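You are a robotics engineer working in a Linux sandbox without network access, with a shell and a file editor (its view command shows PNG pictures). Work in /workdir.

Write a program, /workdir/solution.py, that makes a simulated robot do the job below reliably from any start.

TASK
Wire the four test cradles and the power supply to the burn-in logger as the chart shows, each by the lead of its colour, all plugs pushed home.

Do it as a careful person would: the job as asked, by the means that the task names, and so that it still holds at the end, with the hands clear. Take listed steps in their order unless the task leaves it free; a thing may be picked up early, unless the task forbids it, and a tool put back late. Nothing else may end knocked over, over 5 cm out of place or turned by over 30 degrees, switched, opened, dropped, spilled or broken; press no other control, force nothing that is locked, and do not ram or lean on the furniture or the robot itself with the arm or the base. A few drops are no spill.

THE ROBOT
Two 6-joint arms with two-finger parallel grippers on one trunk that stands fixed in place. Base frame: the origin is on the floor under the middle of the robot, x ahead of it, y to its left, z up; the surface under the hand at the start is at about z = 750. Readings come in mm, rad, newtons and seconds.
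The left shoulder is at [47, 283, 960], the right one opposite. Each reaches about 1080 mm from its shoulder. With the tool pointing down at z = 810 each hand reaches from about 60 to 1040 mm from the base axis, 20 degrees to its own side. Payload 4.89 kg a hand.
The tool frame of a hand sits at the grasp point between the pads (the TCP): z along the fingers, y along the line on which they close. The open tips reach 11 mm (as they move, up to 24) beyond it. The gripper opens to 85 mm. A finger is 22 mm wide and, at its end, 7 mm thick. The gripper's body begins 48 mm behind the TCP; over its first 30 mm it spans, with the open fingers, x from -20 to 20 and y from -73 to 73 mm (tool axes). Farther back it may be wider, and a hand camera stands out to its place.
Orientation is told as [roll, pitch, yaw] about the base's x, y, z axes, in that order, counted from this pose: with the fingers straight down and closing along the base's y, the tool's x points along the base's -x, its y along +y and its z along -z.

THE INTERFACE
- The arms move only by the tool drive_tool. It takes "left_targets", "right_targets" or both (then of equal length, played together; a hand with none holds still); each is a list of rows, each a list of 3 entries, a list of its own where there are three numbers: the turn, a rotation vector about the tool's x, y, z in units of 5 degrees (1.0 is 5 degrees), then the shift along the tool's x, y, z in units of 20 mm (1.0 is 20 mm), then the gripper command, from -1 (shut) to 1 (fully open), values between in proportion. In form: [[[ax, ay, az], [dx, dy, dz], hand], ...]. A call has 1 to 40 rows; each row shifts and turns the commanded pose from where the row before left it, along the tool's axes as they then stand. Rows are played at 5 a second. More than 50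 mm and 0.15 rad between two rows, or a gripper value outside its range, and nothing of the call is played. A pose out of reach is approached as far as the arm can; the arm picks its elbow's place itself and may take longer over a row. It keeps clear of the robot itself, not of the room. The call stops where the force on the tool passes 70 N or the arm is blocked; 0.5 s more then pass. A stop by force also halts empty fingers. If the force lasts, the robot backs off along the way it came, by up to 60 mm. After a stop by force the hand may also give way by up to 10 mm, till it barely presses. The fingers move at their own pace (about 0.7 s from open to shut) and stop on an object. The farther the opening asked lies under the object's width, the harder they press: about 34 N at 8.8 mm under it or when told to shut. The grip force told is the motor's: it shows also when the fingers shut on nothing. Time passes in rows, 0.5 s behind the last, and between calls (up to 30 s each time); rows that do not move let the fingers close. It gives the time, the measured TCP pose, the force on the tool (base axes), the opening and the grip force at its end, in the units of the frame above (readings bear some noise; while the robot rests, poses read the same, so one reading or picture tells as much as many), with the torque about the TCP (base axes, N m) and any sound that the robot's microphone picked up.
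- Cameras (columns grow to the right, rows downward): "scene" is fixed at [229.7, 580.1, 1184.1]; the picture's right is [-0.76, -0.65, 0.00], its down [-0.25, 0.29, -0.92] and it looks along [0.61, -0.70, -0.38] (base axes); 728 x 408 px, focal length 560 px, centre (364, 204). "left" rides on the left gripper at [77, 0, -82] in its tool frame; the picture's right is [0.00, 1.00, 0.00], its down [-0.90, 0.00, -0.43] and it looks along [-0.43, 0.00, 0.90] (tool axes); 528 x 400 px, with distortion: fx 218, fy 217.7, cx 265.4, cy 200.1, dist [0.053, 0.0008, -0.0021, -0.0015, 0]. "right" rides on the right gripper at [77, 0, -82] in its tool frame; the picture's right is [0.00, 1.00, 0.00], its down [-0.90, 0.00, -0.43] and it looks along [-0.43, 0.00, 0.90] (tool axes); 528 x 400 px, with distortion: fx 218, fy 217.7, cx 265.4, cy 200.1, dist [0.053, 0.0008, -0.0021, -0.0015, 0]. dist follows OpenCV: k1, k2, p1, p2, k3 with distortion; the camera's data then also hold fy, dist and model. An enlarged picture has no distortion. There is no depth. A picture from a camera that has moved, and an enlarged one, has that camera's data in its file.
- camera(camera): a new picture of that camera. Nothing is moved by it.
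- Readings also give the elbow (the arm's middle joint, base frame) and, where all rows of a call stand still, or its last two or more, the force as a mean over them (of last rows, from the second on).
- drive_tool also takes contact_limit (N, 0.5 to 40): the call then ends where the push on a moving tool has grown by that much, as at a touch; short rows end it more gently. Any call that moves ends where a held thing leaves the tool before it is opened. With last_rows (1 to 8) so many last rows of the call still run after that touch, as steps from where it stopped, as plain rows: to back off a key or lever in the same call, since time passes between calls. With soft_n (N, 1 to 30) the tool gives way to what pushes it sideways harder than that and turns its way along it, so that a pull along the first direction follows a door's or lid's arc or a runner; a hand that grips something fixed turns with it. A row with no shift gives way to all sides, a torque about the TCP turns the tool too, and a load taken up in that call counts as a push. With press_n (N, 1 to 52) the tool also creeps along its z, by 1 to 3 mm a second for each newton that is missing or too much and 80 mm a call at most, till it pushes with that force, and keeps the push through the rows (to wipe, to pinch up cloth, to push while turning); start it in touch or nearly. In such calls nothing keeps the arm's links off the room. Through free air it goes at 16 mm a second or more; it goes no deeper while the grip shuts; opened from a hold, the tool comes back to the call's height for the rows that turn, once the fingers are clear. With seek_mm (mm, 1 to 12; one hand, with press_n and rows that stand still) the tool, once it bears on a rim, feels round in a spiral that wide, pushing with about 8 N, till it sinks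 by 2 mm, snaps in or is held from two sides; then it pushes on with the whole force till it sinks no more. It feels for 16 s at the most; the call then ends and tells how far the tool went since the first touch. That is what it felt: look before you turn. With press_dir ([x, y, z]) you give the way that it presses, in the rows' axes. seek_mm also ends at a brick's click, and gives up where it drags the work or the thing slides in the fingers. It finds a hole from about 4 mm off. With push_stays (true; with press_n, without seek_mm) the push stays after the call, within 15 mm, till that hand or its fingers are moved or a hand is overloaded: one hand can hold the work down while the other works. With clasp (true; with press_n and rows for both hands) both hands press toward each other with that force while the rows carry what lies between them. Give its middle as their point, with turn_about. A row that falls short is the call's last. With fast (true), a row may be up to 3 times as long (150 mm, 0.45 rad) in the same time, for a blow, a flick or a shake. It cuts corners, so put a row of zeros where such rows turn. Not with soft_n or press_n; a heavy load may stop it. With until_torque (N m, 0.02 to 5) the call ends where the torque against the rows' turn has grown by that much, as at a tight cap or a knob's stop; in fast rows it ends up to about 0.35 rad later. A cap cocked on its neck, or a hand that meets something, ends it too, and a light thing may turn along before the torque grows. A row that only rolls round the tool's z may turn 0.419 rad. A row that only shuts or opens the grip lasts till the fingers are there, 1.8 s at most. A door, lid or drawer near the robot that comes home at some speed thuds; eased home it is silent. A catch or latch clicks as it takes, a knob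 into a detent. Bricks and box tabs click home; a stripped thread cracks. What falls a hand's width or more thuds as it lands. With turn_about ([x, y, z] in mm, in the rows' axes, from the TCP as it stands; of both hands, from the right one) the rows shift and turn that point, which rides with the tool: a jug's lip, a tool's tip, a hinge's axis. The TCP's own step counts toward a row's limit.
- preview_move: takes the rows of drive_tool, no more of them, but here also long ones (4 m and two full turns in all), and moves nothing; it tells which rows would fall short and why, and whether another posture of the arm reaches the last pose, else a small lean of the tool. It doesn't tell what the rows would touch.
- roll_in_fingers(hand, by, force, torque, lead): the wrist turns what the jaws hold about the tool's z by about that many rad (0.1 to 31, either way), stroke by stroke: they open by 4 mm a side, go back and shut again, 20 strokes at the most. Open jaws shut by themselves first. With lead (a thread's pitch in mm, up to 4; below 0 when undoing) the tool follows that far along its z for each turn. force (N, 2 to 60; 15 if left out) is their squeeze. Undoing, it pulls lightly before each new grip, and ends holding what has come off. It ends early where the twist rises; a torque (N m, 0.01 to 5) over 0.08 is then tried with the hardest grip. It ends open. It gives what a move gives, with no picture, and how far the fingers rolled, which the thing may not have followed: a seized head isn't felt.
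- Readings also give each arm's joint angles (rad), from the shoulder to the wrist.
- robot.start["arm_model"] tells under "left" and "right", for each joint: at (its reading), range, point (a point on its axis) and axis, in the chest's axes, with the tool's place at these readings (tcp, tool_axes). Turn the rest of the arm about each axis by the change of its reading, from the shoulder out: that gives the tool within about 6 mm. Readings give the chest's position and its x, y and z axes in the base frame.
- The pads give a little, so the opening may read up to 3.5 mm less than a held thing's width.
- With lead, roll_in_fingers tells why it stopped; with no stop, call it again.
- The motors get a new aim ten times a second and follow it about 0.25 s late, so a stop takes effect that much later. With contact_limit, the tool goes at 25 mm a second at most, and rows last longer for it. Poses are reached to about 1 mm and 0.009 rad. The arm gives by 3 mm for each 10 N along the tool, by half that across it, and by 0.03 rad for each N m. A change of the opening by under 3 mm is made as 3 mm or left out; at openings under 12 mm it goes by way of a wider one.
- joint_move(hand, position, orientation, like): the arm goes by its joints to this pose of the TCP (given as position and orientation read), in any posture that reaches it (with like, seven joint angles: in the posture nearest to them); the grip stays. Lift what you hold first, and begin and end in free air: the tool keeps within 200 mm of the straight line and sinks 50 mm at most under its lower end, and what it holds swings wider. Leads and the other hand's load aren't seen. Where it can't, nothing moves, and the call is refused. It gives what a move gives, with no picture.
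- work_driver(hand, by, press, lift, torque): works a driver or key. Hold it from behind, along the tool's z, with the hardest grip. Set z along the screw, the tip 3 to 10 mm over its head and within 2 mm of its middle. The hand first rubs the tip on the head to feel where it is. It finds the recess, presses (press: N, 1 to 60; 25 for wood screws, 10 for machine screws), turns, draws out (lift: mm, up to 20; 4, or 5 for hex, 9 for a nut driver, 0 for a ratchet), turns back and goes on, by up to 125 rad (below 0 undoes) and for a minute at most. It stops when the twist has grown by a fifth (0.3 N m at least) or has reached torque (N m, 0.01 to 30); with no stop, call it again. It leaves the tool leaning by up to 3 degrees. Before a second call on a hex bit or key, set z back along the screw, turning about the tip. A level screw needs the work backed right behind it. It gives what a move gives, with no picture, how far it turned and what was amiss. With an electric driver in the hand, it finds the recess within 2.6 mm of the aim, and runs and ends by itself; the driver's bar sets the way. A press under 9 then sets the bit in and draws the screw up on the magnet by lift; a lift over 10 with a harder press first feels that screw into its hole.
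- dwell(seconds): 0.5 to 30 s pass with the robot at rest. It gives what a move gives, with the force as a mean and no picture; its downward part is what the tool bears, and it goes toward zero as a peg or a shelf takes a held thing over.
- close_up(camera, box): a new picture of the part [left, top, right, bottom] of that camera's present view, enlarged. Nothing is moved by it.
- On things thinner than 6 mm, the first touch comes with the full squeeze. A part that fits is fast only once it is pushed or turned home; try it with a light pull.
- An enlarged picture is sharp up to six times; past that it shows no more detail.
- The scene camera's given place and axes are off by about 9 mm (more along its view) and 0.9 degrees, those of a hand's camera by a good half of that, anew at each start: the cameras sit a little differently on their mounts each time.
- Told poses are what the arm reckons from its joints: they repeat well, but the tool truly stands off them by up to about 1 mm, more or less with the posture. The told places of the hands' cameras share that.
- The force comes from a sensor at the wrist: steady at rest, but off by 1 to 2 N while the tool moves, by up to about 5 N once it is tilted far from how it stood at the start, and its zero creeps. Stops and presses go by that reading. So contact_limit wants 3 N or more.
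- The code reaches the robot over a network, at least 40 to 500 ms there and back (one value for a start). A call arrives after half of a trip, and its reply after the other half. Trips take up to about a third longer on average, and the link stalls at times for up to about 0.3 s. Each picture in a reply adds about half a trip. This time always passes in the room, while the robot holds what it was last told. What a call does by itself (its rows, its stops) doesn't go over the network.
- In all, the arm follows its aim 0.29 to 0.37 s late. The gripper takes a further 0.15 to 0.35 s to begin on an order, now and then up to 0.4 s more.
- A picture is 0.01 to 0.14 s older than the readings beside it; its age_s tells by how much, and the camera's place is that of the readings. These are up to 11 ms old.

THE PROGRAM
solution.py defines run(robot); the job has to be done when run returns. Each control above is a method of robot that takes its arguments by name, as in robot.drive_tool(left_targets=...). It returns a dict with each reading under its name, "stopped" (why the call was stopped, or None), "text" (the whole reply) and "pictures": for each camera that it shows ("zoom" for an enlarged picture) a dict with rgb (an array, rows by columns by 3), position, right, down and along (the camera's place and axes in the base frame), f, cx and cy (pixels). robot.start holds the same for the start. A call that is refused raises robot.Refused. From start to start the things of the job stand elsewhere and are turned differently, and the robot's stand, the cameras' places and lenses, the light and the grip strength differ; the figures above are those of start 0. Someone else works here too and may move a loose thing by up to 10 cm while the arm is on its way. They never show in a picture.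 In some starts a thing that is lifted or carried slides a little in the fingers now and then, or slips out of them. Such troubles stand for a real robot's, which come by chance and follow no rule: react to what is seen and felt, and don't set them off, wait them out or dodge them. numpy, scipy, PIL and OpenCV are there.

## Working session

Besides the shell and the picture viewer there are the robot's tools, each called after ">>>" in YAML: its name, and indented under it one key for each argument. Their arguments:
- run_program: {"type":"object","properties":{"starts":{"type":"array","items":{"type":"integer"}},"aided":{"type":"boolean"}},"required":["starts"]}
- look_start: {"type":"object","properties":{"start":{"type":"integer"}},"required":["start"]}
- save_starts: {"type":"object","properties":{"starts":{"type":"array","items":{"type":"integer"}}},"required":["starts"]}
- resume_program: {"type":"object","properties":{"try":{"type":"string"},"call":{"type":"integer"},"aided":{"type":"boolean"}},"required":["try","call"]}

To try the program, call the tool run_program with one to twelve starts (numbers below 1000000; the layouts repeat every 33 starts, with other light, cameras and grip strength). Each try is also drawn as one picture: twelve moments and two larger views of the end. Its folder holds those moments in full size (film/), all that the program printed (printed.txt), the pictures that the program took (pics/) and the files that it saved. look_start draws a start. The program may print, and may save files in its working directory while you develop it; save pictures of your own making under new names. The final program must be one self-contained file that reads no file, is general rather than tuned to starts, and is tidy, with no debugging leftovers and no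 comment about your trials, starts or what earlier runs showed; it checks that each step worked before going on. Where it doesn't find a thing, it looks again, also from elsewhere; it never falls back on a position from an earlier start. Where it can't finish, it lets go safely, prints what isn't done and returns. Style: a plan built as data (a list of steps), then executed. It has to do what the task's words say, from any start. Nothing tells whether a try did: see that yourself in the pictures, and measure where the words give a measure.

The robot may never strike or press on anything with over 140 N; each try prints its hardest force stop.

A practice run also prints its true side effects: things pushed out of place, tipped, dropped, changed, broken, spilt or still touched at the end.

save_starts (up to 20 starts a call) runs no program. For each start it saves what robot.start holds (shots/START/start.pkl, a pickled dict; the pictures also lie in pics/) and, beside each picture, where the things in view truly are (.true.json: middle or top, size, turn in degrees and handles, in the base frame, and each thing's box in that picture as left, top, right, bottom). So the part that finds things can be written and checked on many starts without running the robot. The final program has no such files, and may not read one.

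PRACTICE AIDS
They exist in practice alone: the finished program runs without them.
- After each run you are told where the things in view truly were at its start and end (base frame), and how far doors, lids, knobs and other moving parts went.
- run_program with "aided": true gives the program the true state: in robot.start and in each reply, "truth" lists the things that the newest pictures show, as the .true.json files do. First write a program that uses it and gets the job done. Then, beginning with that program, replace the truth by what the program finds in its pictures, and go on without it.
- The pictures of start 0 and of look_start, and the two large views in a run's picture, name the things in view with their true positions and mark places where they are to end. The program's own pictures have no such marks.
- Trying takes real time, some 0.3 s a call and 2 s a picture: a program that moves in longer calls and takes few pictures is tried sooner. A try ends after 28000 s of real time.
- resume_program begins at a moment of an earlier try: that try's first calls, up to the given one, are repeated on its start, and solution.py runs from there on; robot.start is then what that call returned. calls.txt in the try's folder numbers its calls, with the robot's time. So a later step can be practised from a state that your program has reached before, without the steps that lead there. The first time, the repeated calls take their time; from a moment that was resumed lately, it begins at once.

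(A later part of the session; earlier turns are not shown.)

```bash
cd /workdir; ls; wc -l src/*.py dev/hooks.py; cat mk.sh; cat src/10_core.py src/20_calib.py
```

```text
blk.sh
dev
lg.sh
mk.sh
montage.py
pics
pk.py
runs
shots
sm.py
solution.py
src
start0
tr.py
v
  266 src/10_core.py
  105 src/20_calib.py
  203 src/30_bench.py
  183 src/40_row.py
   77 src/50_grips.py
   74 src/60_held.py
  497 src/70_job.py
   85 dev/hooks.py
 1490 total
#!/bin/sh
cd /workdir && cat src/*.py dev/hooks.py "$@" > solution.py && python -c "import ast;ast.parse(open('solution.py').read())"
"""Wire the four test cradles and the power supply to the burn-in logger.

The hand cameras are first calibrated against the fingers they ride with. They then find the
sockets, read the chart and map the leads, and from that a list of steps is built. Each step takes
one plug, measures how it sits in the fingers and pushes it into its socket until it snaps home. A
plug that cannot be taken or carried as it lies is first moved to a free spot.

Lengths are in mm and angles in degrees; places are in the base frame unless a name says otherwise.
"""
import functools
import itertools
import math
from collections import Counter, defaultdict, namedtuple

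import cv2
import numpy as np
from scipy.ndimage import distance_transform_edt, gaussian_filter, map_coordinates, maximum_filter
from scipy.optimize import least_squares, linear_sum_assignment
from scipy.spatial.transform import Rotation
from scipy.stats import theilslopes

BENCH_Z = 750.0
SIDES = {"left": 1, "right": -1}


class Trouble(Exception):
    """A step that did not work out."""


# ---------------------------------------------------------------------------------------- geometry

TOOL_DOWN = np.diag([-1.0, 1.0, -1.0])
UP = np.array([0.0, 0.0, 1.0])


def turn(roll=0.0, pitch=0.0, yaw=0.0):
    return Rotation.from_euler("xyz", [roll, pitch, yaw], degrees=True).as_matrix()


def heading(yaw):
    return np.array([math.cos(math.radians(yaw)), math.sin(math.radians(yaw))])


def bearing(vector):
    return math.degrees(math.atan2(vector[1], vector[0]))


def wrap(angle):
    return (angle + 180.0) % 360.0 - 180.0


def grid(xs, ys):
    """All pairs of xs and ys, as rows."""
    return np.stack(np.meshgrid(xs, ys, indexing="ij"), -1).reshape(-1, 2)


class Pose:
    """A place of the tool, with its roll, pitch and yaw counted from fingers straight down."""

    def __init__(self, at, roll=0.0, pitch=0.0, yaw=0.0):
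        self.at = np.array(at, float)
        self.angles = np.array([roll, pitch, yaw], float)
        self.axes = turn(roll, pitch, yaw) @ TOOL_DOWN

    @classmethod
    def putting(cls, tool_point, at, roll=0.0, pitch=0.0, yaw=0.0):
        """The pose that brings a point of the tool frame to a place."""
        return cls(at - turn(roll, pitch, yaw) @ TOOL_DOWN @ tool_point, roll, pitch, yaw)

    def shifted(self, by):
        return Pose(self.at + by, *self.angles)

    def world(self, tool_points):
        return self.at + np.asarray(tool_points) @ self.axes.T


class Shot:
    """An undistorted picture with the place and axes (right, down, along) of its camera."""

    def __init__(self, picture, eye, axes):
        self.rgb = np.asarray(picture["rgb"], np.float32)
        self.f = picture["f"]
        self.centre = np.array([picture["cx"], picture["cy"]])
        self.eye, self.axes = eye, axes

    def project(self, points):
        seen = (points - self.eye) @ self.axes
        return self.f * seen[..., :2] / np.maximum(seen[..., 2:], 1.0) + self.centre

    def ray(self, pixel):
        return self.axes @ np.append((pixel - self.centre) / self.f, 1.0)

    def shows(self, pixels):
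        return ((pixels >= 1) & (pixels <= np.array(self.rgb.shape[1::-1]) - 2)).all(-1)

    def clear_of_fingers(self, points):
        seen = (points - self.eye) @ self.axes
        return seen[..., 1] < 0.13 * seen[..., 2]

    def rectified(self, points, smooth=False):
        """The colours at a 2-D array of points, and which of them lie in the picture."""
        pixels = self.project(points).astype(np.float32)
        rgb = self.rgb
        if smooth:
            rgb = cv2.GaussianBlur(rgb, (0, 0), 0.3 * self.f / (self.eye[2] - BENCH_Z))
        return cv2.remap(rgb, pixels, None, cv2.INTER_LINEAR, borderMode=cv2.BORDER_REPLICATE), self.shows(pixels)


# ------------------------------------------------------------------------------------------- robot

CAMERA_EYE = np.array([77.0, 0.0, -82.3])
CAMERA_AXES = np.array([[0.0, 1.0, 0.0], [-0.90283, 0.0, -0.43], [-0.43, 0.0, 0.90283]]).T
FULL_GAP = 85.0


def finger_length(gap):
    """How far the finger tips stand beyond the TCP."""
    return math.sqrt(56.9 ** 2 - (gap / 2 - 5.87) ** 2) - 32.6


class Hand:
    """One arm with its gripper and camera."""

    def __init__(self, rig, name):
        self.rig, self.name, self.side = rig, name, SIDES[name]
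        self.aim = self.pose
        self.asked_gap = FULL_GAP
        self.eye, self.eye_axes = CAMERA_EYE, CAMERA_AXES
        self.lens = rig.robot.start["pictures"][name]
        model = rig.robot.start["arm_model"][name]
        joints = np.array(model["point"]) + rig.reading["chest position"]
        hinge = np.array(model["axis"][1])
        tool = np.array(model["tcp"]) + rig.reading["chest position"]
        self.shoulder = joints[0]
        self.sideways = hinge @ (tool - joints[0])
        self.length = sum(np.linalg.norm(np.cross(joints[k] - joints[j], hinge))
                          for j, k in ((1, 3), (3, 4)))
        self.wrist_link = abs((joints[6] - joints[5]) @ model["axis"][5])
        self.wrist_back = abs((tool - joints[5]) @ model["axis"][6])

    @property
    def pose(self):
        reading = self.rig.reading
        return Pose(reading[self.name + "_position"], *np.degrees(reading[self.name + "_orientation"]))

    @property
    def gap(self):
        return self.rig.reading[self.name + "_finger_gap"]

    @property
    def force(self):
        return np.array(self.rig.reading[self.name + "_wrist_force"])

    def spare_reach(self, pose):
        """By how much the arm could stretch beyond this pose; negative if it cannot take it."""
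        wrist = pose.at - self.wrist_back * pose.axes[:, 2] - self.shoulder
        swing = bearing(wrist) - math.degrees(math.asin(self.sideways / math.hypot(*wrist[:2])))
        if abs(pose.angles[2] - swing) > 165:
            return -100.0
        hinge = np.append(heading(swing + 90), 0.0)
        link = np.cross(pose.axes[:, 2], hinge)
        forearm_end = wrist - self.sideways * hinge - self.wrist_link * link / np.linalg.norm(link)
        return self.length - np.linalg.norm(forearm_end)

    def wrist_yaw(self, at, yaw):
        """That turn of a heading which lies within the wrist's range at this place."""
        swing = bearing(at[:2] - self.shoulder[:2]) + self.side * 9
        return swing + wrap(yaw - swing)

    def rows(self, way, step):
        """The rows that lead from the present aim through the poses of the way."""
        rows, at = [], self.aim
        for goal in way:
            start = at
            count = max(1, math.ceil(np.linalg.norm(goal.at - start.at) / step),
                        math.ceil(np.linalg.norm(goal.angles - start.angles) / 7.5))
            for share in np.arange(1, count + 1) / count:
                then = Pose(start.at + share * (goal.at - start.at),
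                            *(start.angles + share * (goal.angles - start.angles)))
                spin = Rotation.from_matrix(at.axes.T @ then.axes).as_rotvec(degrees=True)
                rows.append([(spin / 5).tolist(), (at.axes.T @ (then.at - at.at) / 20).tolist(),
                             self.grip_command()])
                at = then
        return rows

    def grip_command(self):
        return float(2 * self.asked_gap / FULL_GAP - 1)

    def still(self, count):
        return [[[0.0] * 3, [0.0] * 3, self.grip_command()] for _ in range(count)]

    def move(self, *way, step=45.0, **options):
        """Go through the poses; tells whether the move ran to its end."""
        return self.rig.move({self: way}, step, **options)

    def grip(self, gap):
        self.asked_gap = gap
        self.rig.drive({self: self.still(2)})

    def picture(self, box):
        """An enlarged picture of a box of the camera's view."""
        height, width = self.lens["rgb"].shape[:2]
        box = np.clip(np.round(box), 0, [width, height, width, height]).astype(int)
        if min(box[2:] - box[:2]) < 20:
            raise Trouble("the place is out of the camera's view")
        return self.rig.call("close_up", camera=self.name, box=box.tolist())["pictures"]["zoom"]

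    def shot(self, box):
        picture, pose = self.picture(box), self.pose
        return Shot(picture, pose.world(self.eye), pose.axes @ self.eye_axes)

    def look(self, points):
        """A shot that frames these points."""
        pose = self.pose
        seen = (np.asarray(points) - pose.world(self.eye)) @ pose.axes @ self.eye_axes
        seen = seen[:, :2] / seen[:, 2:]
        seen *= 1 + self.lens["dist"][0] * (seen ** 2).sum(1, keepdims=True)
        pixels = self.lens["f"] * seen + [self.lens["cx"], self.lens["cy"]]
        return self.shot(np.concatenate([pixels.min(0), pixels.max(0)]))


class Rig:
    """The robot, its newest readings and the sounds that it has heard."""

    def __init__(self, robot):
        self.robot = robot
        self.reading = dict(robot.start)
        self.sounds = []
        self.hands = [Hand(self, name) for name in SIDES]

    def other(self, hand):
        return self.hands[hand is self.hands[0]]

    def call(self, control, **arguments):
        reply = getattr(self.robot, control)(**arguments)
        self.reading.update(reply)
        self.sounds += [line for line in reply["text"].splitlines() if line.startswith("heard")]
        return reply

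    def drive(self, rows, **options):
        """Play rows for one hand or both; tells whether all of them were played."""
        count = max(map(len, rows.values()))
        rows = {hand: own + hand.still(count - len(own)) for hand, own in rows.items()}
        for first in range(0, count, 40):
            part = {hand.name + "_targets": own[first:first + 40] for hand, own in rows.items()}
            if self.call("drive_tool", **part, **options)["stopped"]:
                for hand in rows:
                    hand.aim = hand.pose
                return False
        return True

    def move(self, ways, step=45.0, **options):
        """Lead each hand through its poses. The aim is kept in step with what the arm reads."""
        if not self.drive({hand: hand.rows(way, step) for hand, way in ways.items()}, **options):
            return False
        arrived = True
        for hand, way in ways.items():
            goal, pose = way[-1], hand.pose
            if np.linalg.norm(pose.at - goal.at) > 4:
                hand.aim, arrived = pose, False
            else:
                hand.aim = Pose(goal.at + 0.4 * (pose.at - goal.at),
                                *(goal.angles + 0.4 * wrap(pose.angles - goal.angles)))
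        return arrived


# ------------------------------------------------------------------------------- camera calibration

# Edges of a finger pad: both ends as (x, y beyond the inner face, z behind the tip), the way out of
# the pad's face, and whether the picture grows brighter (1), darker (-1) or either (0) that way.
PAD_EDGES = [
    ((11.0, 1.47, 5.0), (11.0, 1.47, 34.0), (0, -1, 0), -1),
    ((11.0, 6.53, 12.0), (11.0, 6.53, 28.0), (0, 1, 0), -1),
    ((11.0, 2.5, 37.19), (11.0, 5.5, 37.19), (0, 0, -1), -1),
    ((11.0, 1.0, 3.15), (11.0, 5.5, 3.15), (0, 0, 1), 0),
    ((5.0, -0.15, 0.0), (-5.0, -0.15, 0.0), (0, 0, 1), 1),
    ((-10.65, -0.15, 6.0), (-10.65, -0.15, 33.0), (-1, 0, 0), 1),
]


class PadOutline:
    """Points along the edges of both pads, to be matched with one picture of them."""

    def __init__(self, picture, gap):
        self.shot = Shot(picture, CAMERA_EYE, CAMERA_AXES)
        self.grey = gaussian_filter(self.shot.rgb.mean(2), 1.0)
        rows = []
        for side, (first, last, out, sign) in itertools.product((1, -1), PAD_EDGES):
            mirror = np.array([1, side, 1])
            ends = (np.array([first, last]) * [1, 1, -1] + [0, gap / 2, finger_length(gap)]) * mirror
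            rows += [(*point, *(ends[1] - ends[0]) / 20, *out * mirror, sign)
                     for point in np.linspace(*ends, 12)]
        self.points, self.along, self.out, self.sign = np.split(np.array(rows), [3, 6, 9], 1)

    def pixels(self, mount, points):
        self.shot.eye, self.shot.axes = mounted(mount)
        return self.shot.project(points)

    def normals(self, mount):
        at = self.pixels(mount, self.points)
        normal = (self.pixels(mount, self.points + self.along) - at)[:, ::-1] * [1, -1]
        normal /= np.linalg.norm(normal, axis=1, keepdims=True)
        outward = self.pixels(mount, self.points + self.out) - at
        return at, normal * np.sign((normal * outward).sum(1, keepdims=True))

    def contrast(self, shifts):
        """How well the outline lies on edges of the picture for each shift of the camera."""
        _, normal = self.normals(np.zeros(6))
        light = np.log(self.grey + 10)
        slope = np.dstack([gaussian_filter(light, 2.0, order=order) for order in ((0, 1), (1, 0))])
        at = self.pixels(np.zeros(6), self.points - shifts[:, None]).astype(np.float32)
        rise = (cv2.remap(slope, at, None, cv2.INTER_LINEAR) * normal).sum(2)
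        sign = self.sign.ravel()
        return np.clip(np.where(sign == 0, abs(rise), rise * sign), -0.05, 0.06).sum(1)

    def match(self, mount, reach):
        """Find the edge next to each point; gives the distances to them as a function of the mount."""
        at, normal = self.normals(mount)
        offsets = np.arange(-reach - 1, reach + 1.01, 0.5)
        line = at[:, None] + normal[:, None] * offsets[:, None]
        profile = map_coordinates(self.grey, [line[..., 1], line[..., 0]], order=1, mode="nearest")
        rise = profile[:, 2:] - profile[:, :-2]
        rise = np.where(self.sign == 0, abs(rise), rise * self.sign)
        best = 1 + rise[:, 1:-1].argmax(1)
        before, peak, after = (rise[np.arange(len(at)), best + k] for k in (-1, 0, 1))
        fine = np.clip(0.5 * (before - after) / np.minimum(before - 2 * peak + after, -1e-6), -1, 1)
        edge = at + normal * (offsets[best + 1] + 0.5 * fine)[:, None]
        found = (peak > 2.5) & self.shot.shows(at)
        return lambda trial: ((self.pixels(trial, self.points) - edge) * normal).sum(1)[found]


def mounted(mount):
    """The camera's place and axes in the tool frame for a shift (mm) and a turn (degrees)."""
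    return CAMERA_EYE + mount[:3], CAMERA_AXES @ Rotation.from_rotvec(mount[3:], degrees=True).as_matrix()


def fit_mount(outlines):
    """The camera's mount that fits the pads best, and the share of their points that it explains."""
    across = np.arange(-11.0, 11.1)
    shifts = np.array(list(itertools.product(across, across, np.arange(-24.0, 24.1, 2.0)))) @ CAMERA_AXES.T
    mount = np.append(shifts[sum(outline.contrast(shifts) for outline in outlines).argmax()], np.zeros(3))
    for reach in (7, 4, 2.5):
        matches = [outline.match(mount, reach) for outline in outlines]
        fit = least_squares(lambda trial: np.concatenate([match(trial) for match in matches]),
                            mount, loss="cauchy", f_scale=0.5, max_nfev=15)
        mount = fit.x
    return mount, (abs(fit.fun) < 0.7).sum() / sum(len(outline.points) for outline in outlines)


def calibrate_cameras(rig):
    """Find how each camera sits on its hand, with the fingers held against a plain background."""
    waiting = list(rig.hands)
    for x, y, pitch in ((450, 350, 22), (430, 300, 32), (520, 300, 5), (480, 240, 15)):
        outlines = {hand: [] for hand in waiting}
        for gap, box in ((FULL_GAP, (75, 170, 455, 400)), (45.0, (135, 185, 395, 380))):
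            for hand in waiting:
                hand.asked_gap = gap
            rig.move({hand: [Pose([x, hand.side * y, 1020], pitch=pitch)] for hand in waiting})
            rig.drive({hand: hand.still(4) for hand in waiting})
            for hand in waiting:
                outlines[hand].append(PadOutline(hand.picture(box), hand.gap))
        for hand, views in outlines.items():
            mount, share = fit_mount(views)
            if share > 0.6 and np.linalg.norm(mount[3:]) < 2.5:
                hand.eye, hand.eye_axes = mounted(mount)
                waiting.remove(hand)
        if not waiting:
            return
    raise Trouble("the hand cameras could not be calibrated")
```

```bash
cd /workdir; cat src/30_bench.py src/40_row.py
```

```text
# ------------------------------------------------------------------------------ plugs and the bench

# Width and length of a plug's body, then length, width and height of its shell.
Kind = namedtuple("Kind", "name width length shell shell_width shell_height")
WIDE = Kind("wide", 17.0, 26.0, 9.0, 12.0, 4.5)
NARROW = Kind("narrow", 13.0, 25.0, 7.0, 8.3, 2.5)
ROUND = Kind("round", 11.0, 26.0, 10.0, 5.5, 5.5)
KINDS = (WIDE, NARROW, ROUND)
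PLUG_HEIGHT = 9.0
RELIEF = 10.0
CORD = 4.0
CORD_LENGTH = 400.0

# A loose plug: at is the middle of its body's front face, yaw the way that its shell points, and
# width its breadth as it lies, which is less than its kind's if it stands on its edge.
Plug = namedtuple("Plug", "colour kind at yaw width fit")

# Logarithms of the ratios of red, green and blue between a coloured lead and the bench.
TINTS = {"red": (0.75, -0.31, -0.43), "yellow": (0.56, 0.31, -0.88), "blue": (-0.46, -0.02, 0.48)}
COLOURS = (*TINTS, "white", "black")


def ramp(value, low, high):
    return np.clip((value - low) / (high - low), 0.0, 1.0)


def placed(points, at, yaw):
    """Points given as (ahead, to the left) of a place and heading, in the base frame."""
    return np.asarray(at)[..., :2] + np.asarray(points) @ np.array([heading(yaw), heading(yaw + 90)])


def disc(diameter):
    return cv2.getStructuringElement(cv2.MORPH_ELLIPSE, (diameter, diameter))


def bluishness(rgb):
    return np.log((rgb[..., 2] + 1) / (rgb[..., 0] + 1))


def bare_bench(rgb, seen):
    """The picture as it would look without the leads."""
    cast = bluishness(rgb)
    coloured = (abs(cast - np.median(cast[seen])) > 0.5).astype(np.uint8)
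    plain = seen & (cv2.dilate(coloured, disc(5)) == 0)
    nearest = distance_transform_edt(~plain, return_distances=False, return_indices=True)
    mirrored = np.clip(2 * nearest - np.indices(seen.shape), 0, np.reshape(seen.shape, (2, 1, 1)) - 1)
    source = np.where(plain[tuple(mirrored)], mirrored, nearest)
    return cv2.medianBlur(rgb[tuple(source)].astype(np.uint8), 51).astype(np.float32)


def colour_likeness(rgb, background, close):
    """How much each pixel looks like the lead of each colour, from 0 to 1."""
    ratio = np.log(rgb + 8) - np.log(background + 8)
    light = ratio.mean(2)
    tint = ratio - light[..., None]
    strength = np.linalg.norm(tint, axis=2) + 1e-6
    likeness = {}
    for colour, wanted in TINTS.items():
        size = np.linalg.norm(wanted)
        share = tint @ wanted / size
        likeness[colour] = ramp(share / size, 0.15, 0.8) * ramp(share / strength, 0.8, 0.9)
    plain = 1 - cv2.dilate(ramp(strength, 0.2, 0.35), disc(3))
    # Shadows keep the bench's bluish cast, which black and white plastic do not have.
    neutral = gaussian_filter((bluishness(background) - bluishness(rgb)) * (plain > 0.8), 0.6)
    likeness["white"] = plain * ramp(light, 0.1, 0.36) * ramp(neutral, -0.02, 0.06)
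    black = ramp(neutral, 0.025, 0.08)
    if not close:
        taken = cv2.dilate(((plain < 0.5) | (likeness["white"] > 0.5)).astype(np.uint8), disc(3))
        streak = cv2.morphologyEx(np.where(taken, -1.0, light), cv2.MORPH_BLACKHAT, disc(11))
        black = np.maximum(ramp(neutral - 0.08 * light, 0.02, 0.08), ramp(streak, 0.2, 0.35))
    likeness["black"] = plain * ramp(-light, 0.08, 0.36) * black
    likeness["blend"] = ramp(strength, 0.2, 0.45) * (1 - np.maximum.reduce(list(likeness.values())))
    return likeness


class Bench:
    """A map of the bench in front of the boxes, seen from above, with cells of one millimetre."""

    def __init__(self, face, middle):
        self.face = face
        self.corner = np.round([face - 300, middle - 560])
        self.cells = self.corner + np.indices((299, 1120)).transpose(1, 2, 0)
        shape = self.cells.shape[:2]
        self.likeness = {colour: np.zeros(shape, np.float32) for colour in (*COLOURS, "blend")}
        self.slant = np.full((*shape, 2), np.inf)
        self.top = np.zeros(shape, bool)

    def sample(self, layer, points):
        index = np.asarray(points - self.corner, np.float32)
        rows = index.reshape(-1, index.shape[-2], 2)[..., ::-1]
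        values = cv2.remap(np.asarray(layer, np.float32), np.ascontiguousarray(rows), None, cv2.INTER_LINEAR)
        return values.reshape(index.shape[:-1])

    def add(self, shot, close=False):
        """Enter a shot where it looks down more steeply than the earlier ones, or everywhere."""
        points = np.dstack([self.cells, np.full(self.top.shape, BENCH_Z + PLUG_HEIGHT / 2)])
        rgb, seen = shot.rectified(points, smooth=True)
        seen &= shot.clear_of_fingers(points)
        if not seen.any():
            return
        part = tuple(slice(index.min(), index.max() + 1) for index in np.nonzero(seen))
        rgb, seen = rgb[part], seen[part]
        background = bare_bench(rgb, seen)
        slant = (self.cells[part] - shot.eye[:2]) / (shot.eye[2] - BENCH_Z)
        use = seen & (close | (np.linalg.norm(slant, axis=2) < np.linalg.norm(self.slant[part], axis=2)))
        cast = bluishness(background)
        top = cast > np.percentile(cast[seen], 70) - 0.2
        self.slant[part][use], self.top[part][use] = slant[use], top[use]
        for colour, likeness in colour_likeness(rgb, background, close).items():
            self.likeness[colour][part][use] = likeness[use]

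    def others(self, colour):
        return np.maximum.reduce([layer for name, layer in self.likeness.items() if name != colour])

    def fit_plug(self, colour, kind, middle, width):
        """The plug of this kind that best explains the map round a place."""
        own, others = self.likeness[colour], self.others(colour)
        slant = self.slant[tuple(np.round(middle - self.corner).astype(int))]
        best = (-np.inf, middle, 0.0)
        for shifts, turns in ((np.arange(-8, 8.1, 2), np.arange(0, 360, 10)),
                              (np.arange(-2, 2.1, 0.5), np.arange(-8, 8.1, 2)),
                              (np.arange(-0.6, 0.7, 0.2), np.arange(-2, 2.1, 0.5))):
            places = best[1] + grid(shifts, shifts)
            for yaw in best[2] + turns:
                half_length = kind.length / 2 + 3 * abs(slant @ heading(yaw))
                half_width = width / 2 + 3 * abs(slant @ heading(yaw + 90))
                inside, outside, tail = (placed(points, places[:, None], yaw)
                                         for points in plug_template(half_length, half_width, colour != "white"))
                fit = ((self.sample(own, inside) + 0.4 * self.sample(others, inside)).mean(1) * 0.8
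                       + (self.sample(own, tail) + 0.3 * self.sample(others, tail)).mean(1) * 0.2
                       - self.sample(own, outside).mean(1) * 0.8)
                best = max(best, (fit.max(), places[fit.argmax()], yaw), key=lambda entry: entry[0])
        fit, middle, yaw = best
        return Plug(colour, kind, middle + heading(yaw) * kind.length / 2, wrap(yaw), width, fit)

    def plug_at(self, colour, kind, middle):
        """The plug round a place, lying flat or, if that fits clearly worse, standing on its edge."""
        flat = self.fit_plug(colour, kind, middle, kind.width)
        if flat.fit > 0.75:
            return flat
        standing = self.fit_plug(colour, kind, middle, PLUG_HEIGHT)
        return max(flat, standing._replace(fit=standing.fit - 0.1), key=lambda plug: plug.fit)

    def blobs(self, colour):
        """The places where a lead's colour is too thick for a cord, the thickest first."""
        inner = cv2.erode(self.top.astype(np.uint8), np.ones((1, 41)))
        thick = gaussian_filter(self.likeness[colour], 4.5) * inner
        peaks = np.argwhere((thick == cv2.dilate(thick, np.ones((25, 25)))) & (thick > 0.42))
        return [self.corner + peak for peak in sorted(peaks, key=lambda peak: -thick[tuple(peak)])[:6]]

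    def find_plugs(self, colour, kinds):
        """The loose plugs of a lead, one for each of these kinds as far as they can be seen."""
        fits = [[self.plug_at(colour, kind, middle) for kind in kinds] for middle in self.blobs(colour)]
        if not fits:
            return []
        rows, columns = linear_sum_assignment([[-plug.fit for plug in row] for row in fits])
        return [fits[row][column] for row, column in zip(rows, columns) if fits[row][column].fit > 0.45]

    def cord_of(self, plug, length):
        """Places and headings along the cord behind a plug, as far as it can be followed."""
        own = gaussian_filter(self.likeness[plug.colour], 1.2) + 0.4 * self.others(plug.colour)
        at, yaw, trail = placed([-plug.kind.length - RELIEF, 0], plug.at, plug.yaw), plug.yaw, []
        bends = np.arange(-24, 25, 4)
        for _ in range(int(length / 5)):
            ahead = np.array([at - np.outer(np.arange(2, 13, 2), heading(yaw + bend)) for bend in bends])
            support = self.sample(own, ahead).mean(1) - 0.002 * abs(bends)
            if support.max() < 0.3:
                break
            yaw += bends[support.argmax()]
            at = at - 5 * heading(yaw)
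            trail.append((at, yaw))
        return trail

    def near(self, points, distance):
        """The cells that lie within a distance of a line through points."""
        mask = np.ones(self.top.shape, np.uint8)
        line = np.round((np.reshape(points, (-1, 2)) - self.corner)[:, ::-1]).astype(np.int32)
        cv2.polylines(mask, [np.vstack([line[:1], line])], False, 0)
        return cv2.distanceTransform(mask, cv2.DIST_L2, 5) <= distance

    def footprint(self, plug, margin):
        """The cells that a plug covers."""
        ahead, aside = np.moveaxis(placed(self.cells - plug.at, [0, 0], -plug.yaw), -1, 0)
        kind = plug.kind
        body = (ahead < margin) & (ahead > -kind.length - margin) & (abs(aside) < plug.width / 2 + margin)
        return body | ((ahead < kind.shell + margin) & (ahead > -kind.length - RELIEF)
                       & (abs(aside) < np.where(ahead > 0, kind.shell_width / 2, 3.5) + margin))


def plug_template(half_length, half_width, shell_differs):
    """Points just inside a plug's body, just outside it and along its tail, from the body's middle."""
    def rim(margin):
        along, across = half_length + margin, half_width + margin
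        shoulder = np.linspace(4.4, max(half_width - 1.5, 4.4), 3)
        parts = [grid(np.linspace(-1, 1, 9) * (half_length - 2.5), [-across, across]),
                 grid([-along], np.append(shoulder, -shoulder))]
        if margin < 0 or shell_differs:
            parts.append(grid([along], np.linspace(-1, 1, 5) * (half_width - 2)))
        return np.vstack(parts)
    return (np.vstack([rim(-0.8), rim(-2.5)]), np.vstack([rim(0.8), rim(2.5)]),
            grid(-half_length - np.arange(2, 18, 3), [-0.8, 0.8]))


# ---------------------------------------------------------------------------- sockets and the chart

SOCKET_COUNTS = {WIDE: 4, NARROW: 4, ROUND: 2}
SOCKET_PLAY = 1.4
BOX_HEIGHT = 57.0
SWATCH_COLUMNS = (180, 300)

# One socket in one shot: where it meets the boxes' front plane, and the label under it.
Sighting = namedtuple("Sighting", "hand eye at kind label")


class Socket:
    """A socket with its label and its place as each arm reckons it."""

    def __init__(self, kind, label, places):
        self.kind, self.label, self.places = kind, label, places
        self.at = np.mean(list(places.values()), 0)

    def place(self, hand):
        return self.places.get(hand, self.at)


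def ink(grey, size):
    """How much darker each pixel is than the ground round it, from 0 to 1."""
    grey = gaussian_filter(grey, 0.7)
    return 1 - grey / np.maximum(cv2.morphologyEx(grey, cv2.MORPH_CLOSE, np.ones((size, size))), 1)


def patches(mask):
    """The connected parts of a mask, each as (its mask, left, top, width, height, area)."""
    count, labels, stats, _ = cv2.connectedComponentsWithStats(mask.astype(np.uint8))
    return [(labels == k, *stats[k]) for k in range(1, count) if stats[k, 4] > 12]


def glyph(darkness):
    """A printed character, cut out and scaled so that its size and weight do not matter."""
    rows, columns = np.nonzero(darkness > 0.5 * darkness.max())
    cut = darkness[rows.min():rows.max() + 1, columns.min():columns.max() + 1]
    cut = gaussian_filter(cv2.resize(cut, (16, 20), interpolation=cv2.INTER_LINEAR), 0.8).ravel()
    return (cut - cut.mean()) / (np.linalg.norm(cut - cut.mean()) + 1e-6)


def supply_front(shot):
    """The middle of the yellow power supply's lower front edge, or None."""
    cells = np.indices((250, 700)).transpose(1, 2, 0) * 2.0 + [600, -700]
    points = np.dstack([cells, np.full(cells.shape[:2], BENCH_Z)])
    rgb, seen = shot.rectified(points)
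    yellow = seen & (bluishness(rgb) < -0.8) & (rgb[..., 1] > 0.65 * rgb[..., 0])
    yellow = cv2.morphologyEx(yellow.astype(np.uint8), cv2.MORPH_OPEN, np.ones((1, 3)))
    yellow = cv2.morphologyEx(yellow, cv2.MORPH_CLOSE, np.ones((5, 21)))
    found = patches(cv2.morphologyEx(yellow, cv2.MORPH_OPEN, np.ones((21, 21))))
    if not found:
        return None
    box = cells[max(found, key=lambda patch: patch[5])[0]]
    front = box[box[:, 0] < box[:, 0].min() + 7]
    return np.array([front[:, 0].min() - 2, front[:, 1].mean()])


def sight_sockets(hand, shot, face):
    """The sockets that a shot shows on the front plane."""
    cell = 1 / 3
    heights, sides = np.meshgrid(np.arange(BENCH_Z + BOX_HEIGHT, BENCH_Z, -cell),
                                 shot.eye[1] + np.arange(160, -160, -cell), indexing="ij")
    points = np.dstack([np.full(sides.shape, face), sides, heights])
    rgb, seen = shot.rectified(points)
    darkness = ink(rgb.max(2), 33) * (cv2.erode(seen.astype(np.uint8), np.ones((1, 31))) > 0)
    sightings = []
    for mask, left, top, width, height, area in patches(darkness > 0.35):
        size = np.array([width, height]) * cell - SOCKET_PLAY
        kind = min(KINDS, key=lambda kind: abs(size - kind[4:]).sum())
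        under = darkness[top + height + 9:top + height + 90, max(left + width // 2 - 30, 0):left + width // 2 + 30]
        if (abs(size - kind[4:]).max() < 1.8 and area > 0.7 * width * height
                and (under > 0.35).sum() * cell ** 2 > 40):
            weight = cv2.dilate(mask.astype(np.uint8), disc(5)) * ramp(darkness / darkness[mask].mean(), 0.3, 0.8)
            at = np.tensordot(weight, points, 2) / weight.sum()
            sightings.append(Sighting(hand, shot.eye, at, kind, glyph(under)))
    return sightings


def triangulate(groups):
    """The places of sockets that lie on one level line across the bench, from their sightings."""
    def misses(values):
        out = []
        for side, group in zip(values[2:], groups):
            for seen in group:
                ray = seen.at - seen.eye
                out.append(np.cross([values[0], side, values[1]] - seen.eye, ray / np.linalg.norm(ray)))
        return np.ravel(out)

    first = groups[0][0].at
    values = least_squares(misses, [first[0], first[2], *(group[0].at[1] for group in groups)],
                           loss="soft_l1", f_scale=0.5).x
    return [np.array([values[0], side, values[1]]) for side in values[2:]]


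def gather_sockets(sightings):
    """Sockets from left to right, each from the sightings that agree on it."""
    level = np.median([seen.at[2] for seen in sightings])
    groups = []
    for seen in sorted(sightings, key=lambda seen: -seen.at[1]):
        if abs(seen.at[2] - level) < 8:
            if not groups or groups[-1][-1].at[1] - seen.at[1] > 15:
                groups.append([])
            groups[-1].append(seen)
    places = [{} for _ in groups]
    for hand in {seen.hand for group in groups for seen in group}:
        own = {k: [seen for seen in group if seen.hand is hand] for k, group in enumerate(groups)}
        own = {k: group for k, group in own.items() if group}
        if any(len(group) > 1 for group in own.values()):
            for k, place in zip(own, triangulate(list(own.values()))):
                places[k][hand] = place
    return [Socket(max(KINDS, key=[seen.kind for seen in group].count),
                   np.mean([seen.label for seen in group], 0), place)
            for group, place in zip(groups, places) if place]


def straightened_chart(shot):
    """The chart, with its column of swatches made upright and put at SWATCH_COLUMNS; or None."""
    rgb = np.ascontiguousarray(shot.rgb[::-1, ::-1])
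    smooth = cv2.GaussianBlur(rgb, (0, 0), 0.8)
    vivid = (smooth.min(2) < 0.6 * smooth.max(2) - 8).astype(np.uint8)
    bars = [(mask, left, width) for mask, left, _, width, height, area
            in patches(cv2.morphologyEx(vivid, cv2.MORPH_CLOSE, np.ones((1, 91))))
            if width > 40 and 3 < width / height < 10 and area > 0.6 * width * height]
    swatches = max(([mask for mask, start, length in bars if abs(start - left) + abs(length - width) < 0.3 * width]
                    for _, left, width in bars), key=len, default=[])
    if len(swatches) < 2:
        return None
    mask = np.any(swatches, 0)
    rows = np.nonzero(mask.sum(1) > 40)[0]
    left, right = (np.polyval(theilslopes(ends, rows)[:2], np.arange(len(rgb)))[:, None]
                   for ends in (mask[rows].argmax(1), mask.shape[1] - mask[rows, ::-1].argmax(1)))
    first, last = SWATCH_COLUMNS
    columns = left + (right - left) * (np.arange(first + last) - first) / (last - first)
    pixels = np.dstack([columns, np.indices(columns.shape)[0]]).astype(np.float32)
    chart = cv2.remap(rgb, pixels, None, cv2.INTER_LINEAR, borderMode=cv2.BORDER_REPLICATE)
    return (chart + 8) / (np.median(chart[rows, first - 9:first - 4], (0, 1)) + 8)


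def chart_lines(chart):
    """The chart's lines: the colour of each one's swatch and the characters that end its two texts."""
    first, last = SWATCH_COLUMNS
    darkness = ink(chart.mean(2), 25)
    darkness /= np.percentile(darkness[chart[:, first + 5].min(1) < 0.5, last + 10:last + 100], 95)
    letters = sorted(patches(darkness > 0.5), key=lambda patch: patch[1])
    lines = []
    for source, left, top, width, height, _ in letters:
        band = slice(top, top + height)
        gaps = darkness[band, np.r_[first - 12:first - 3, last + 4:last + 13]].max(0) < 0.5
        if not (first - 28 < left + width < first - 9 and 6 < height < 30 and gaps.sum() > 10):
            continue
        target, edge = None, last + 10
        for mask, start, high, length, tall, _ in letters:
            if last + 6 < start < edge + 13 and top < high + tall / 2 < top + height + 2 and 0.5 < tall / height < 1.5:
                target, edge = mask, start + length
        if edge > last + 60:
            swatch = np.median(chart[band, first + 3:first + 12], (0, 1))
            lines.append((np.log(swatch), *(glyph(darkness * cv2.dilate(mask.astype(np.uint8), disc(3)))
                                            for mask in (source, target))))
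    return lines


def read_chart(shot, sockets):
    """The two sockets that each colour of lead is to join, or None if the chart cannot be read."""
    chart = straightened_chart(shot)
    lines = [] if chart is None else chart_lines(chart)
    if len(lines) != len(COLOURS):
        return None
    swatches, sources, inputs = (np.array(column) for column in zip(*lines))
    inks = np.vstack([np.array(list(TINTS.values())) - 0.45, np.zeros(3), np.full(3, -1.2)])
    colours = [COLOURS[k] for k in linear_sum_assignment(np.linalg.norm(swatches[:, None] - inks, axis=2))[1]]
    wiring = {colour: [] for colour in colours}
    for kind, characters in ((NARROW, sources), (WIDE, inputs)):
        choice = [socket for socket in sockets if socket.kind is kind]
        match = characters @ np.array([socket.label for socket in choice]).T
        for line, k in zip(*linear_sum_assignment(-match)):
            if match[line, k] < 0.45:
                return None
            wiring[colours[line]].append(choice[k])
    if sorted(map(len, wiring.values())) != [0, 2, 2, 2, 2]:
        return None
    supply = [socket for socket in sockets if socket.kind is ROUND]
    return {colour: ends or supply for colour, ends in wiring.items()}
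```

```bash
cd /workdir; cat src/50_grips.py src/60_held.py
```

```text
# ------------------------------------------------------------------------------------------- grips

# The outer outline of a finger: how far it stands beyond the pad's face, how far above the tip.
FINGER_OUTLINE = [(0, 0), (2.3, 0), (4.7, 0), (7, 0), (7, 5), (10.5, 6.5), (14.5, 8), (15, 14), (15, 20), (15, 27),
                  (15, 33), (19, 37), (23, 40), (27, 43), (32, 44), (37, 51), (41, 60), (46, 73), (52, 85)]
BEST_PITCH = -15.0
CARRY_Z = BENCH_Z + 58.0

# A way to take a lead, with the finger tips at a height over the bench. A firm grip can push the plug home.
Grip = namedtuple("Grip", "hand pose opening width height firm cost")


@functools.lru_cache(maxsize=None)
def gripper_points(opening, width):
    """Points on the gripper, and on the way of its closing fingers, in the tool frame."""
    tip = finger_length(width)
    outline = [(opening / 2 + out, up) for out, up in FINGER_OUTLINE]
    outline += [(half, 0) for half in np.arange(width / 2 + 2.5, opening / 2, 1.5)]
    points = [(x, side * half, tip - up) for half, up in outline for side in (1, -1) for x in np.linspace(-11, 11, 7)]
    points += [(x, y, tip - up) for up, half_x, half_y in ((45, 19.5, 20), (70, 21, 40), (100, 37.5, 40))
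               for x, y in grid([-half_x, half_x], [-half_y, 0, half_y])]
    points += [CAMERA_EYE + (x, y, 25) for x, y in grid([-25, 0, 25], [-25, 0, 25])]
    return np.array(points)


def gripping_pose(hand, at, yaw, opening, width, roll, pitch, height):
    """The pose with the finger tips astride a place and their lowest corner at a height over the bench."""
    tips = np.array([0, 0, finger_length(width)])
    sunk = (opening / 2 + 7) * abs(math.sin(math.radians(roll))) + 11 * abs(math.sin(math.radians(pitch)))
    return Pose.putting(tips, np.append(at, BENCH_Z + height + sunk), roll, pitch, hand.wrist_yaw(at, yaw))


def regripped(grip, opening, roll, height, aside=0.0):
    """The pose of a grip with another opening, lean and height, moved sideways to the left."""
    _, pitch, yaw = grip.pose.angles
    at = placed([0, aside], grip.pose.world([0, 0, finger_length(grip.width)]), yaw)
    return gripping_pose(grip.hand, at, yaw, opening, grip.width, roll, pitch, height)


def body_grips(hand, plug):
    """Grips on the plug's body: square ones, then raised, leaning and reversed ones."""
    width = plug.width
    styles = [(0, pitch, 0, abs(pitch - BEST_PITCH) / 8) for pitch in (BEST_PITCH, -22, -8, 0)]
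    styles += [(0, pitch, CORD + 0.6, 4.5 - pitch / 8) for pitch in (0, -6)]
    styles += [(side * roll, 0, height, 3 + roll / 5 + height / 2) for side in (1, -1)
               for roll, height in ((6, 0), (10, 0), (13, 0), (16, 0), (19, 0), (21, 0), (5, CORD + 0.2))]
    for (roll, pitch, height, cost), play, back, aside, flip in itertools.product(
            styles, (9, 6.5, 4.5), (14.5, 17, 9, 22, 3), (0, 1.5, -1.5), (0, 180)):
        upper_edge = height + (width + 9) * abs(math.sin(math.radians(roll)))
        if upper_edge > 7.3 or abs(aside) > play / 2 - 1.7 or (flip and pitch not in (0, BEST_PITCH)):
            continue
        pose = gripping_pose(hand, placed([-back, aside], plug.at, plug.yaw), plug.yaw + flip,
                             width + play, width, roll, pitch, height)
        yield Grip(hand, pose, width + play, width, height, not flip and 14 < back < 20,
                   cost + (9 - play) / 2.5 + abs(back - 14.5) / 4 + abs(aside) / 3 + flip / 360)


def cord_grips(hand, trail):
    """Grips on the cord, the nearer to the plug the better."""
    for (k, (at, yaw)), roll, play, flip in itertools.product(enumerate(trail[:-2]), (0, 7, -7), (10, 7), (0, 180)):
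        pose = gripping_pose(hand, at, yaw + flip, CORD + play, CORD, roll, 0, 0)
        yield Grip(hand, pose, CORD + play, CORD, 0, False, 7 + k / 3 + abs(roll) / 4 + (10 - play) / 3 + flip / 360)


def room_for(grip, bench, heights):
    """How far the gripper stays above all that is in its way, at the grip and a little beside it."""
    points = grip.pose.world(gripper_points(grip.opening, grip.width))
    return [(points[:, 2] - BENCH_Z - bench.sample(layer, points[:, :2])).min() for layer in heights]


def moved(pose, plug, at, yaw):
    """The pose that brings a plug, held at that pose, to another place and heading."""
    change = yaw - plug.yaw
    place = placed(pose.at[:2] - plug.at, at, change)
    return Pose(np.append(place, pose.at[2]), *(pose.angles + [0, 0, change]))


# -------------------------------------------------------------------------- the plug in the fingers

EDGE_RADIUS = 1.5


class Hold(namedtuple("Hold", "front pitch")):
    """The middle of the plug's front face in the tool frame, and the tool's pitch that keeps it level."""

    def pose(self, at):
        return Pose.putting(self.front, at, pitch=self.pitch)

    def points(self, offsets):
        """Points given from the front face (ahead, to the left, up), in the tool frame."""
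        return self.front + np.asarray(offsets) @ turn(pitch=self.pitch) @ TOOL_DOWN

    def slid(self, up, tilt):
        """The hold after the plug has risen between the pads and tipped its nose up."""
        pivot = self.points([-14, 0, up])
        tipped = Hold(pivot, self.pitch + tilt)
        return tipped._replace(front=tipped.points([14, 0, 0]))


def plug_height(plug):
    return PLUG_HEIGHT + plug.kind.width - plug.width


def expected_hold(pose, plug, bench_z=BENCH_Z):
    """How a plug that lies on the bench comes to sit in fingers that close at this pose."""
    front = (np.append(plug.at, bench_z + plug_height(plug) / 2) - pose.at) @ pose.axes
    across = np.append(heading(pose.angles[2] + 90), 0.0) @ pose.axes
    return Hold(front - across * front[1] / across[1], pose.angles[1])


def standing_out(rgb, colour):
    """A measure that is higher on a lead of this colour than on the grey things behind it."""
    light = np.log(rgb + 10)
    if colour in TINTS:
        return np.clip((light - light.mean(-1, keepdims=True)) @ TINTS[colour] / np.sum(np.square(TINTS[colour])), 0, 0.7)
    return light.mean(-1) * (1 if colour == "white" else -1)


def outline_rows(shot, plug, hold):
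    """The picture's rows that bound a held plug's body, at its rear and at its front."""
    corners = grid([-EDGE_RADIUS, EDGE_RADIUS - plug.kind.length], np.array([-1, 1]) * (plug_height(plug) / 2 - EDGE_RADIUS))
    points = hold.points(np.insert(corners, 1, 0, axis=1))
    rows, rim = shot.project(points)[:, 1], EDGE_RADIUS * shot.f / ((points - shot.eye) @ shot.axes[:, 2])
    return (rows - rim).min(), (rows + rim).max()


def seen_hold(hand, plug, hold):
    """The hold that fits the plug's outline in a picture of the fingers, starting from an expected one."""
    shot = Shot(hand.picture([198, 190, 330, 290]), hand.eye, hand.eye_axes)
    layer = gaussian_filter(standing_out(shot.rgb, plug.colour), 1.0)
    rows = np.arange(len(layer), dtype=float)
    ends = hold.points([[0, 0, 0], [-plug.kind.length, 0, 0]])
    middle = np.polyval(np.polyfit(*shot.project(ends).T[::-1], 1), rows)
    scale = shot.f / ((ends.mean(0) - shot.eye) @ shot.axes[:, 2])

    def edges(offsets, sign):
        columns = middle[:, None] + scale * offsets
        values = map_coordinates(layer, np.broadcast_arrays(rows[:, None], columns), order=1, mode="nearest")
        rise = np.pad(np.median(sign * (values[6:] - values[:-6]), 1), 3)
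        return 19 * gaussian_filter(np.clip(rise, 0, 0.2) * (rise == maximum_filter(rise, 9)), 1.5)

    shoulder = np.linspace(max(plug.width / 2 - 3.5, 3.2), plug.width / 2 - 1.2, 5)
    rear = (edges(shoulder, 1) + edges(-shoulder, 1)) / 2
    front = edges(np.linspace(-1, 1, 15) * (plug.width / 2 - 1.5), -1)

    def fit(slide):
        first, last = outline_rows(shot, plug, hold.slid(*slide))
        return (math.sqrt(np.interp(first, rows, rear)) + math.sqrt(np.interp(last, rows, front))
                - abs(slide) @ [0.06, 0.02])

    return hold.slid(*max(grid(np.arange(-5, 11, 0.25), np.arange(-40, 21, 1.0)), key=fit))
```

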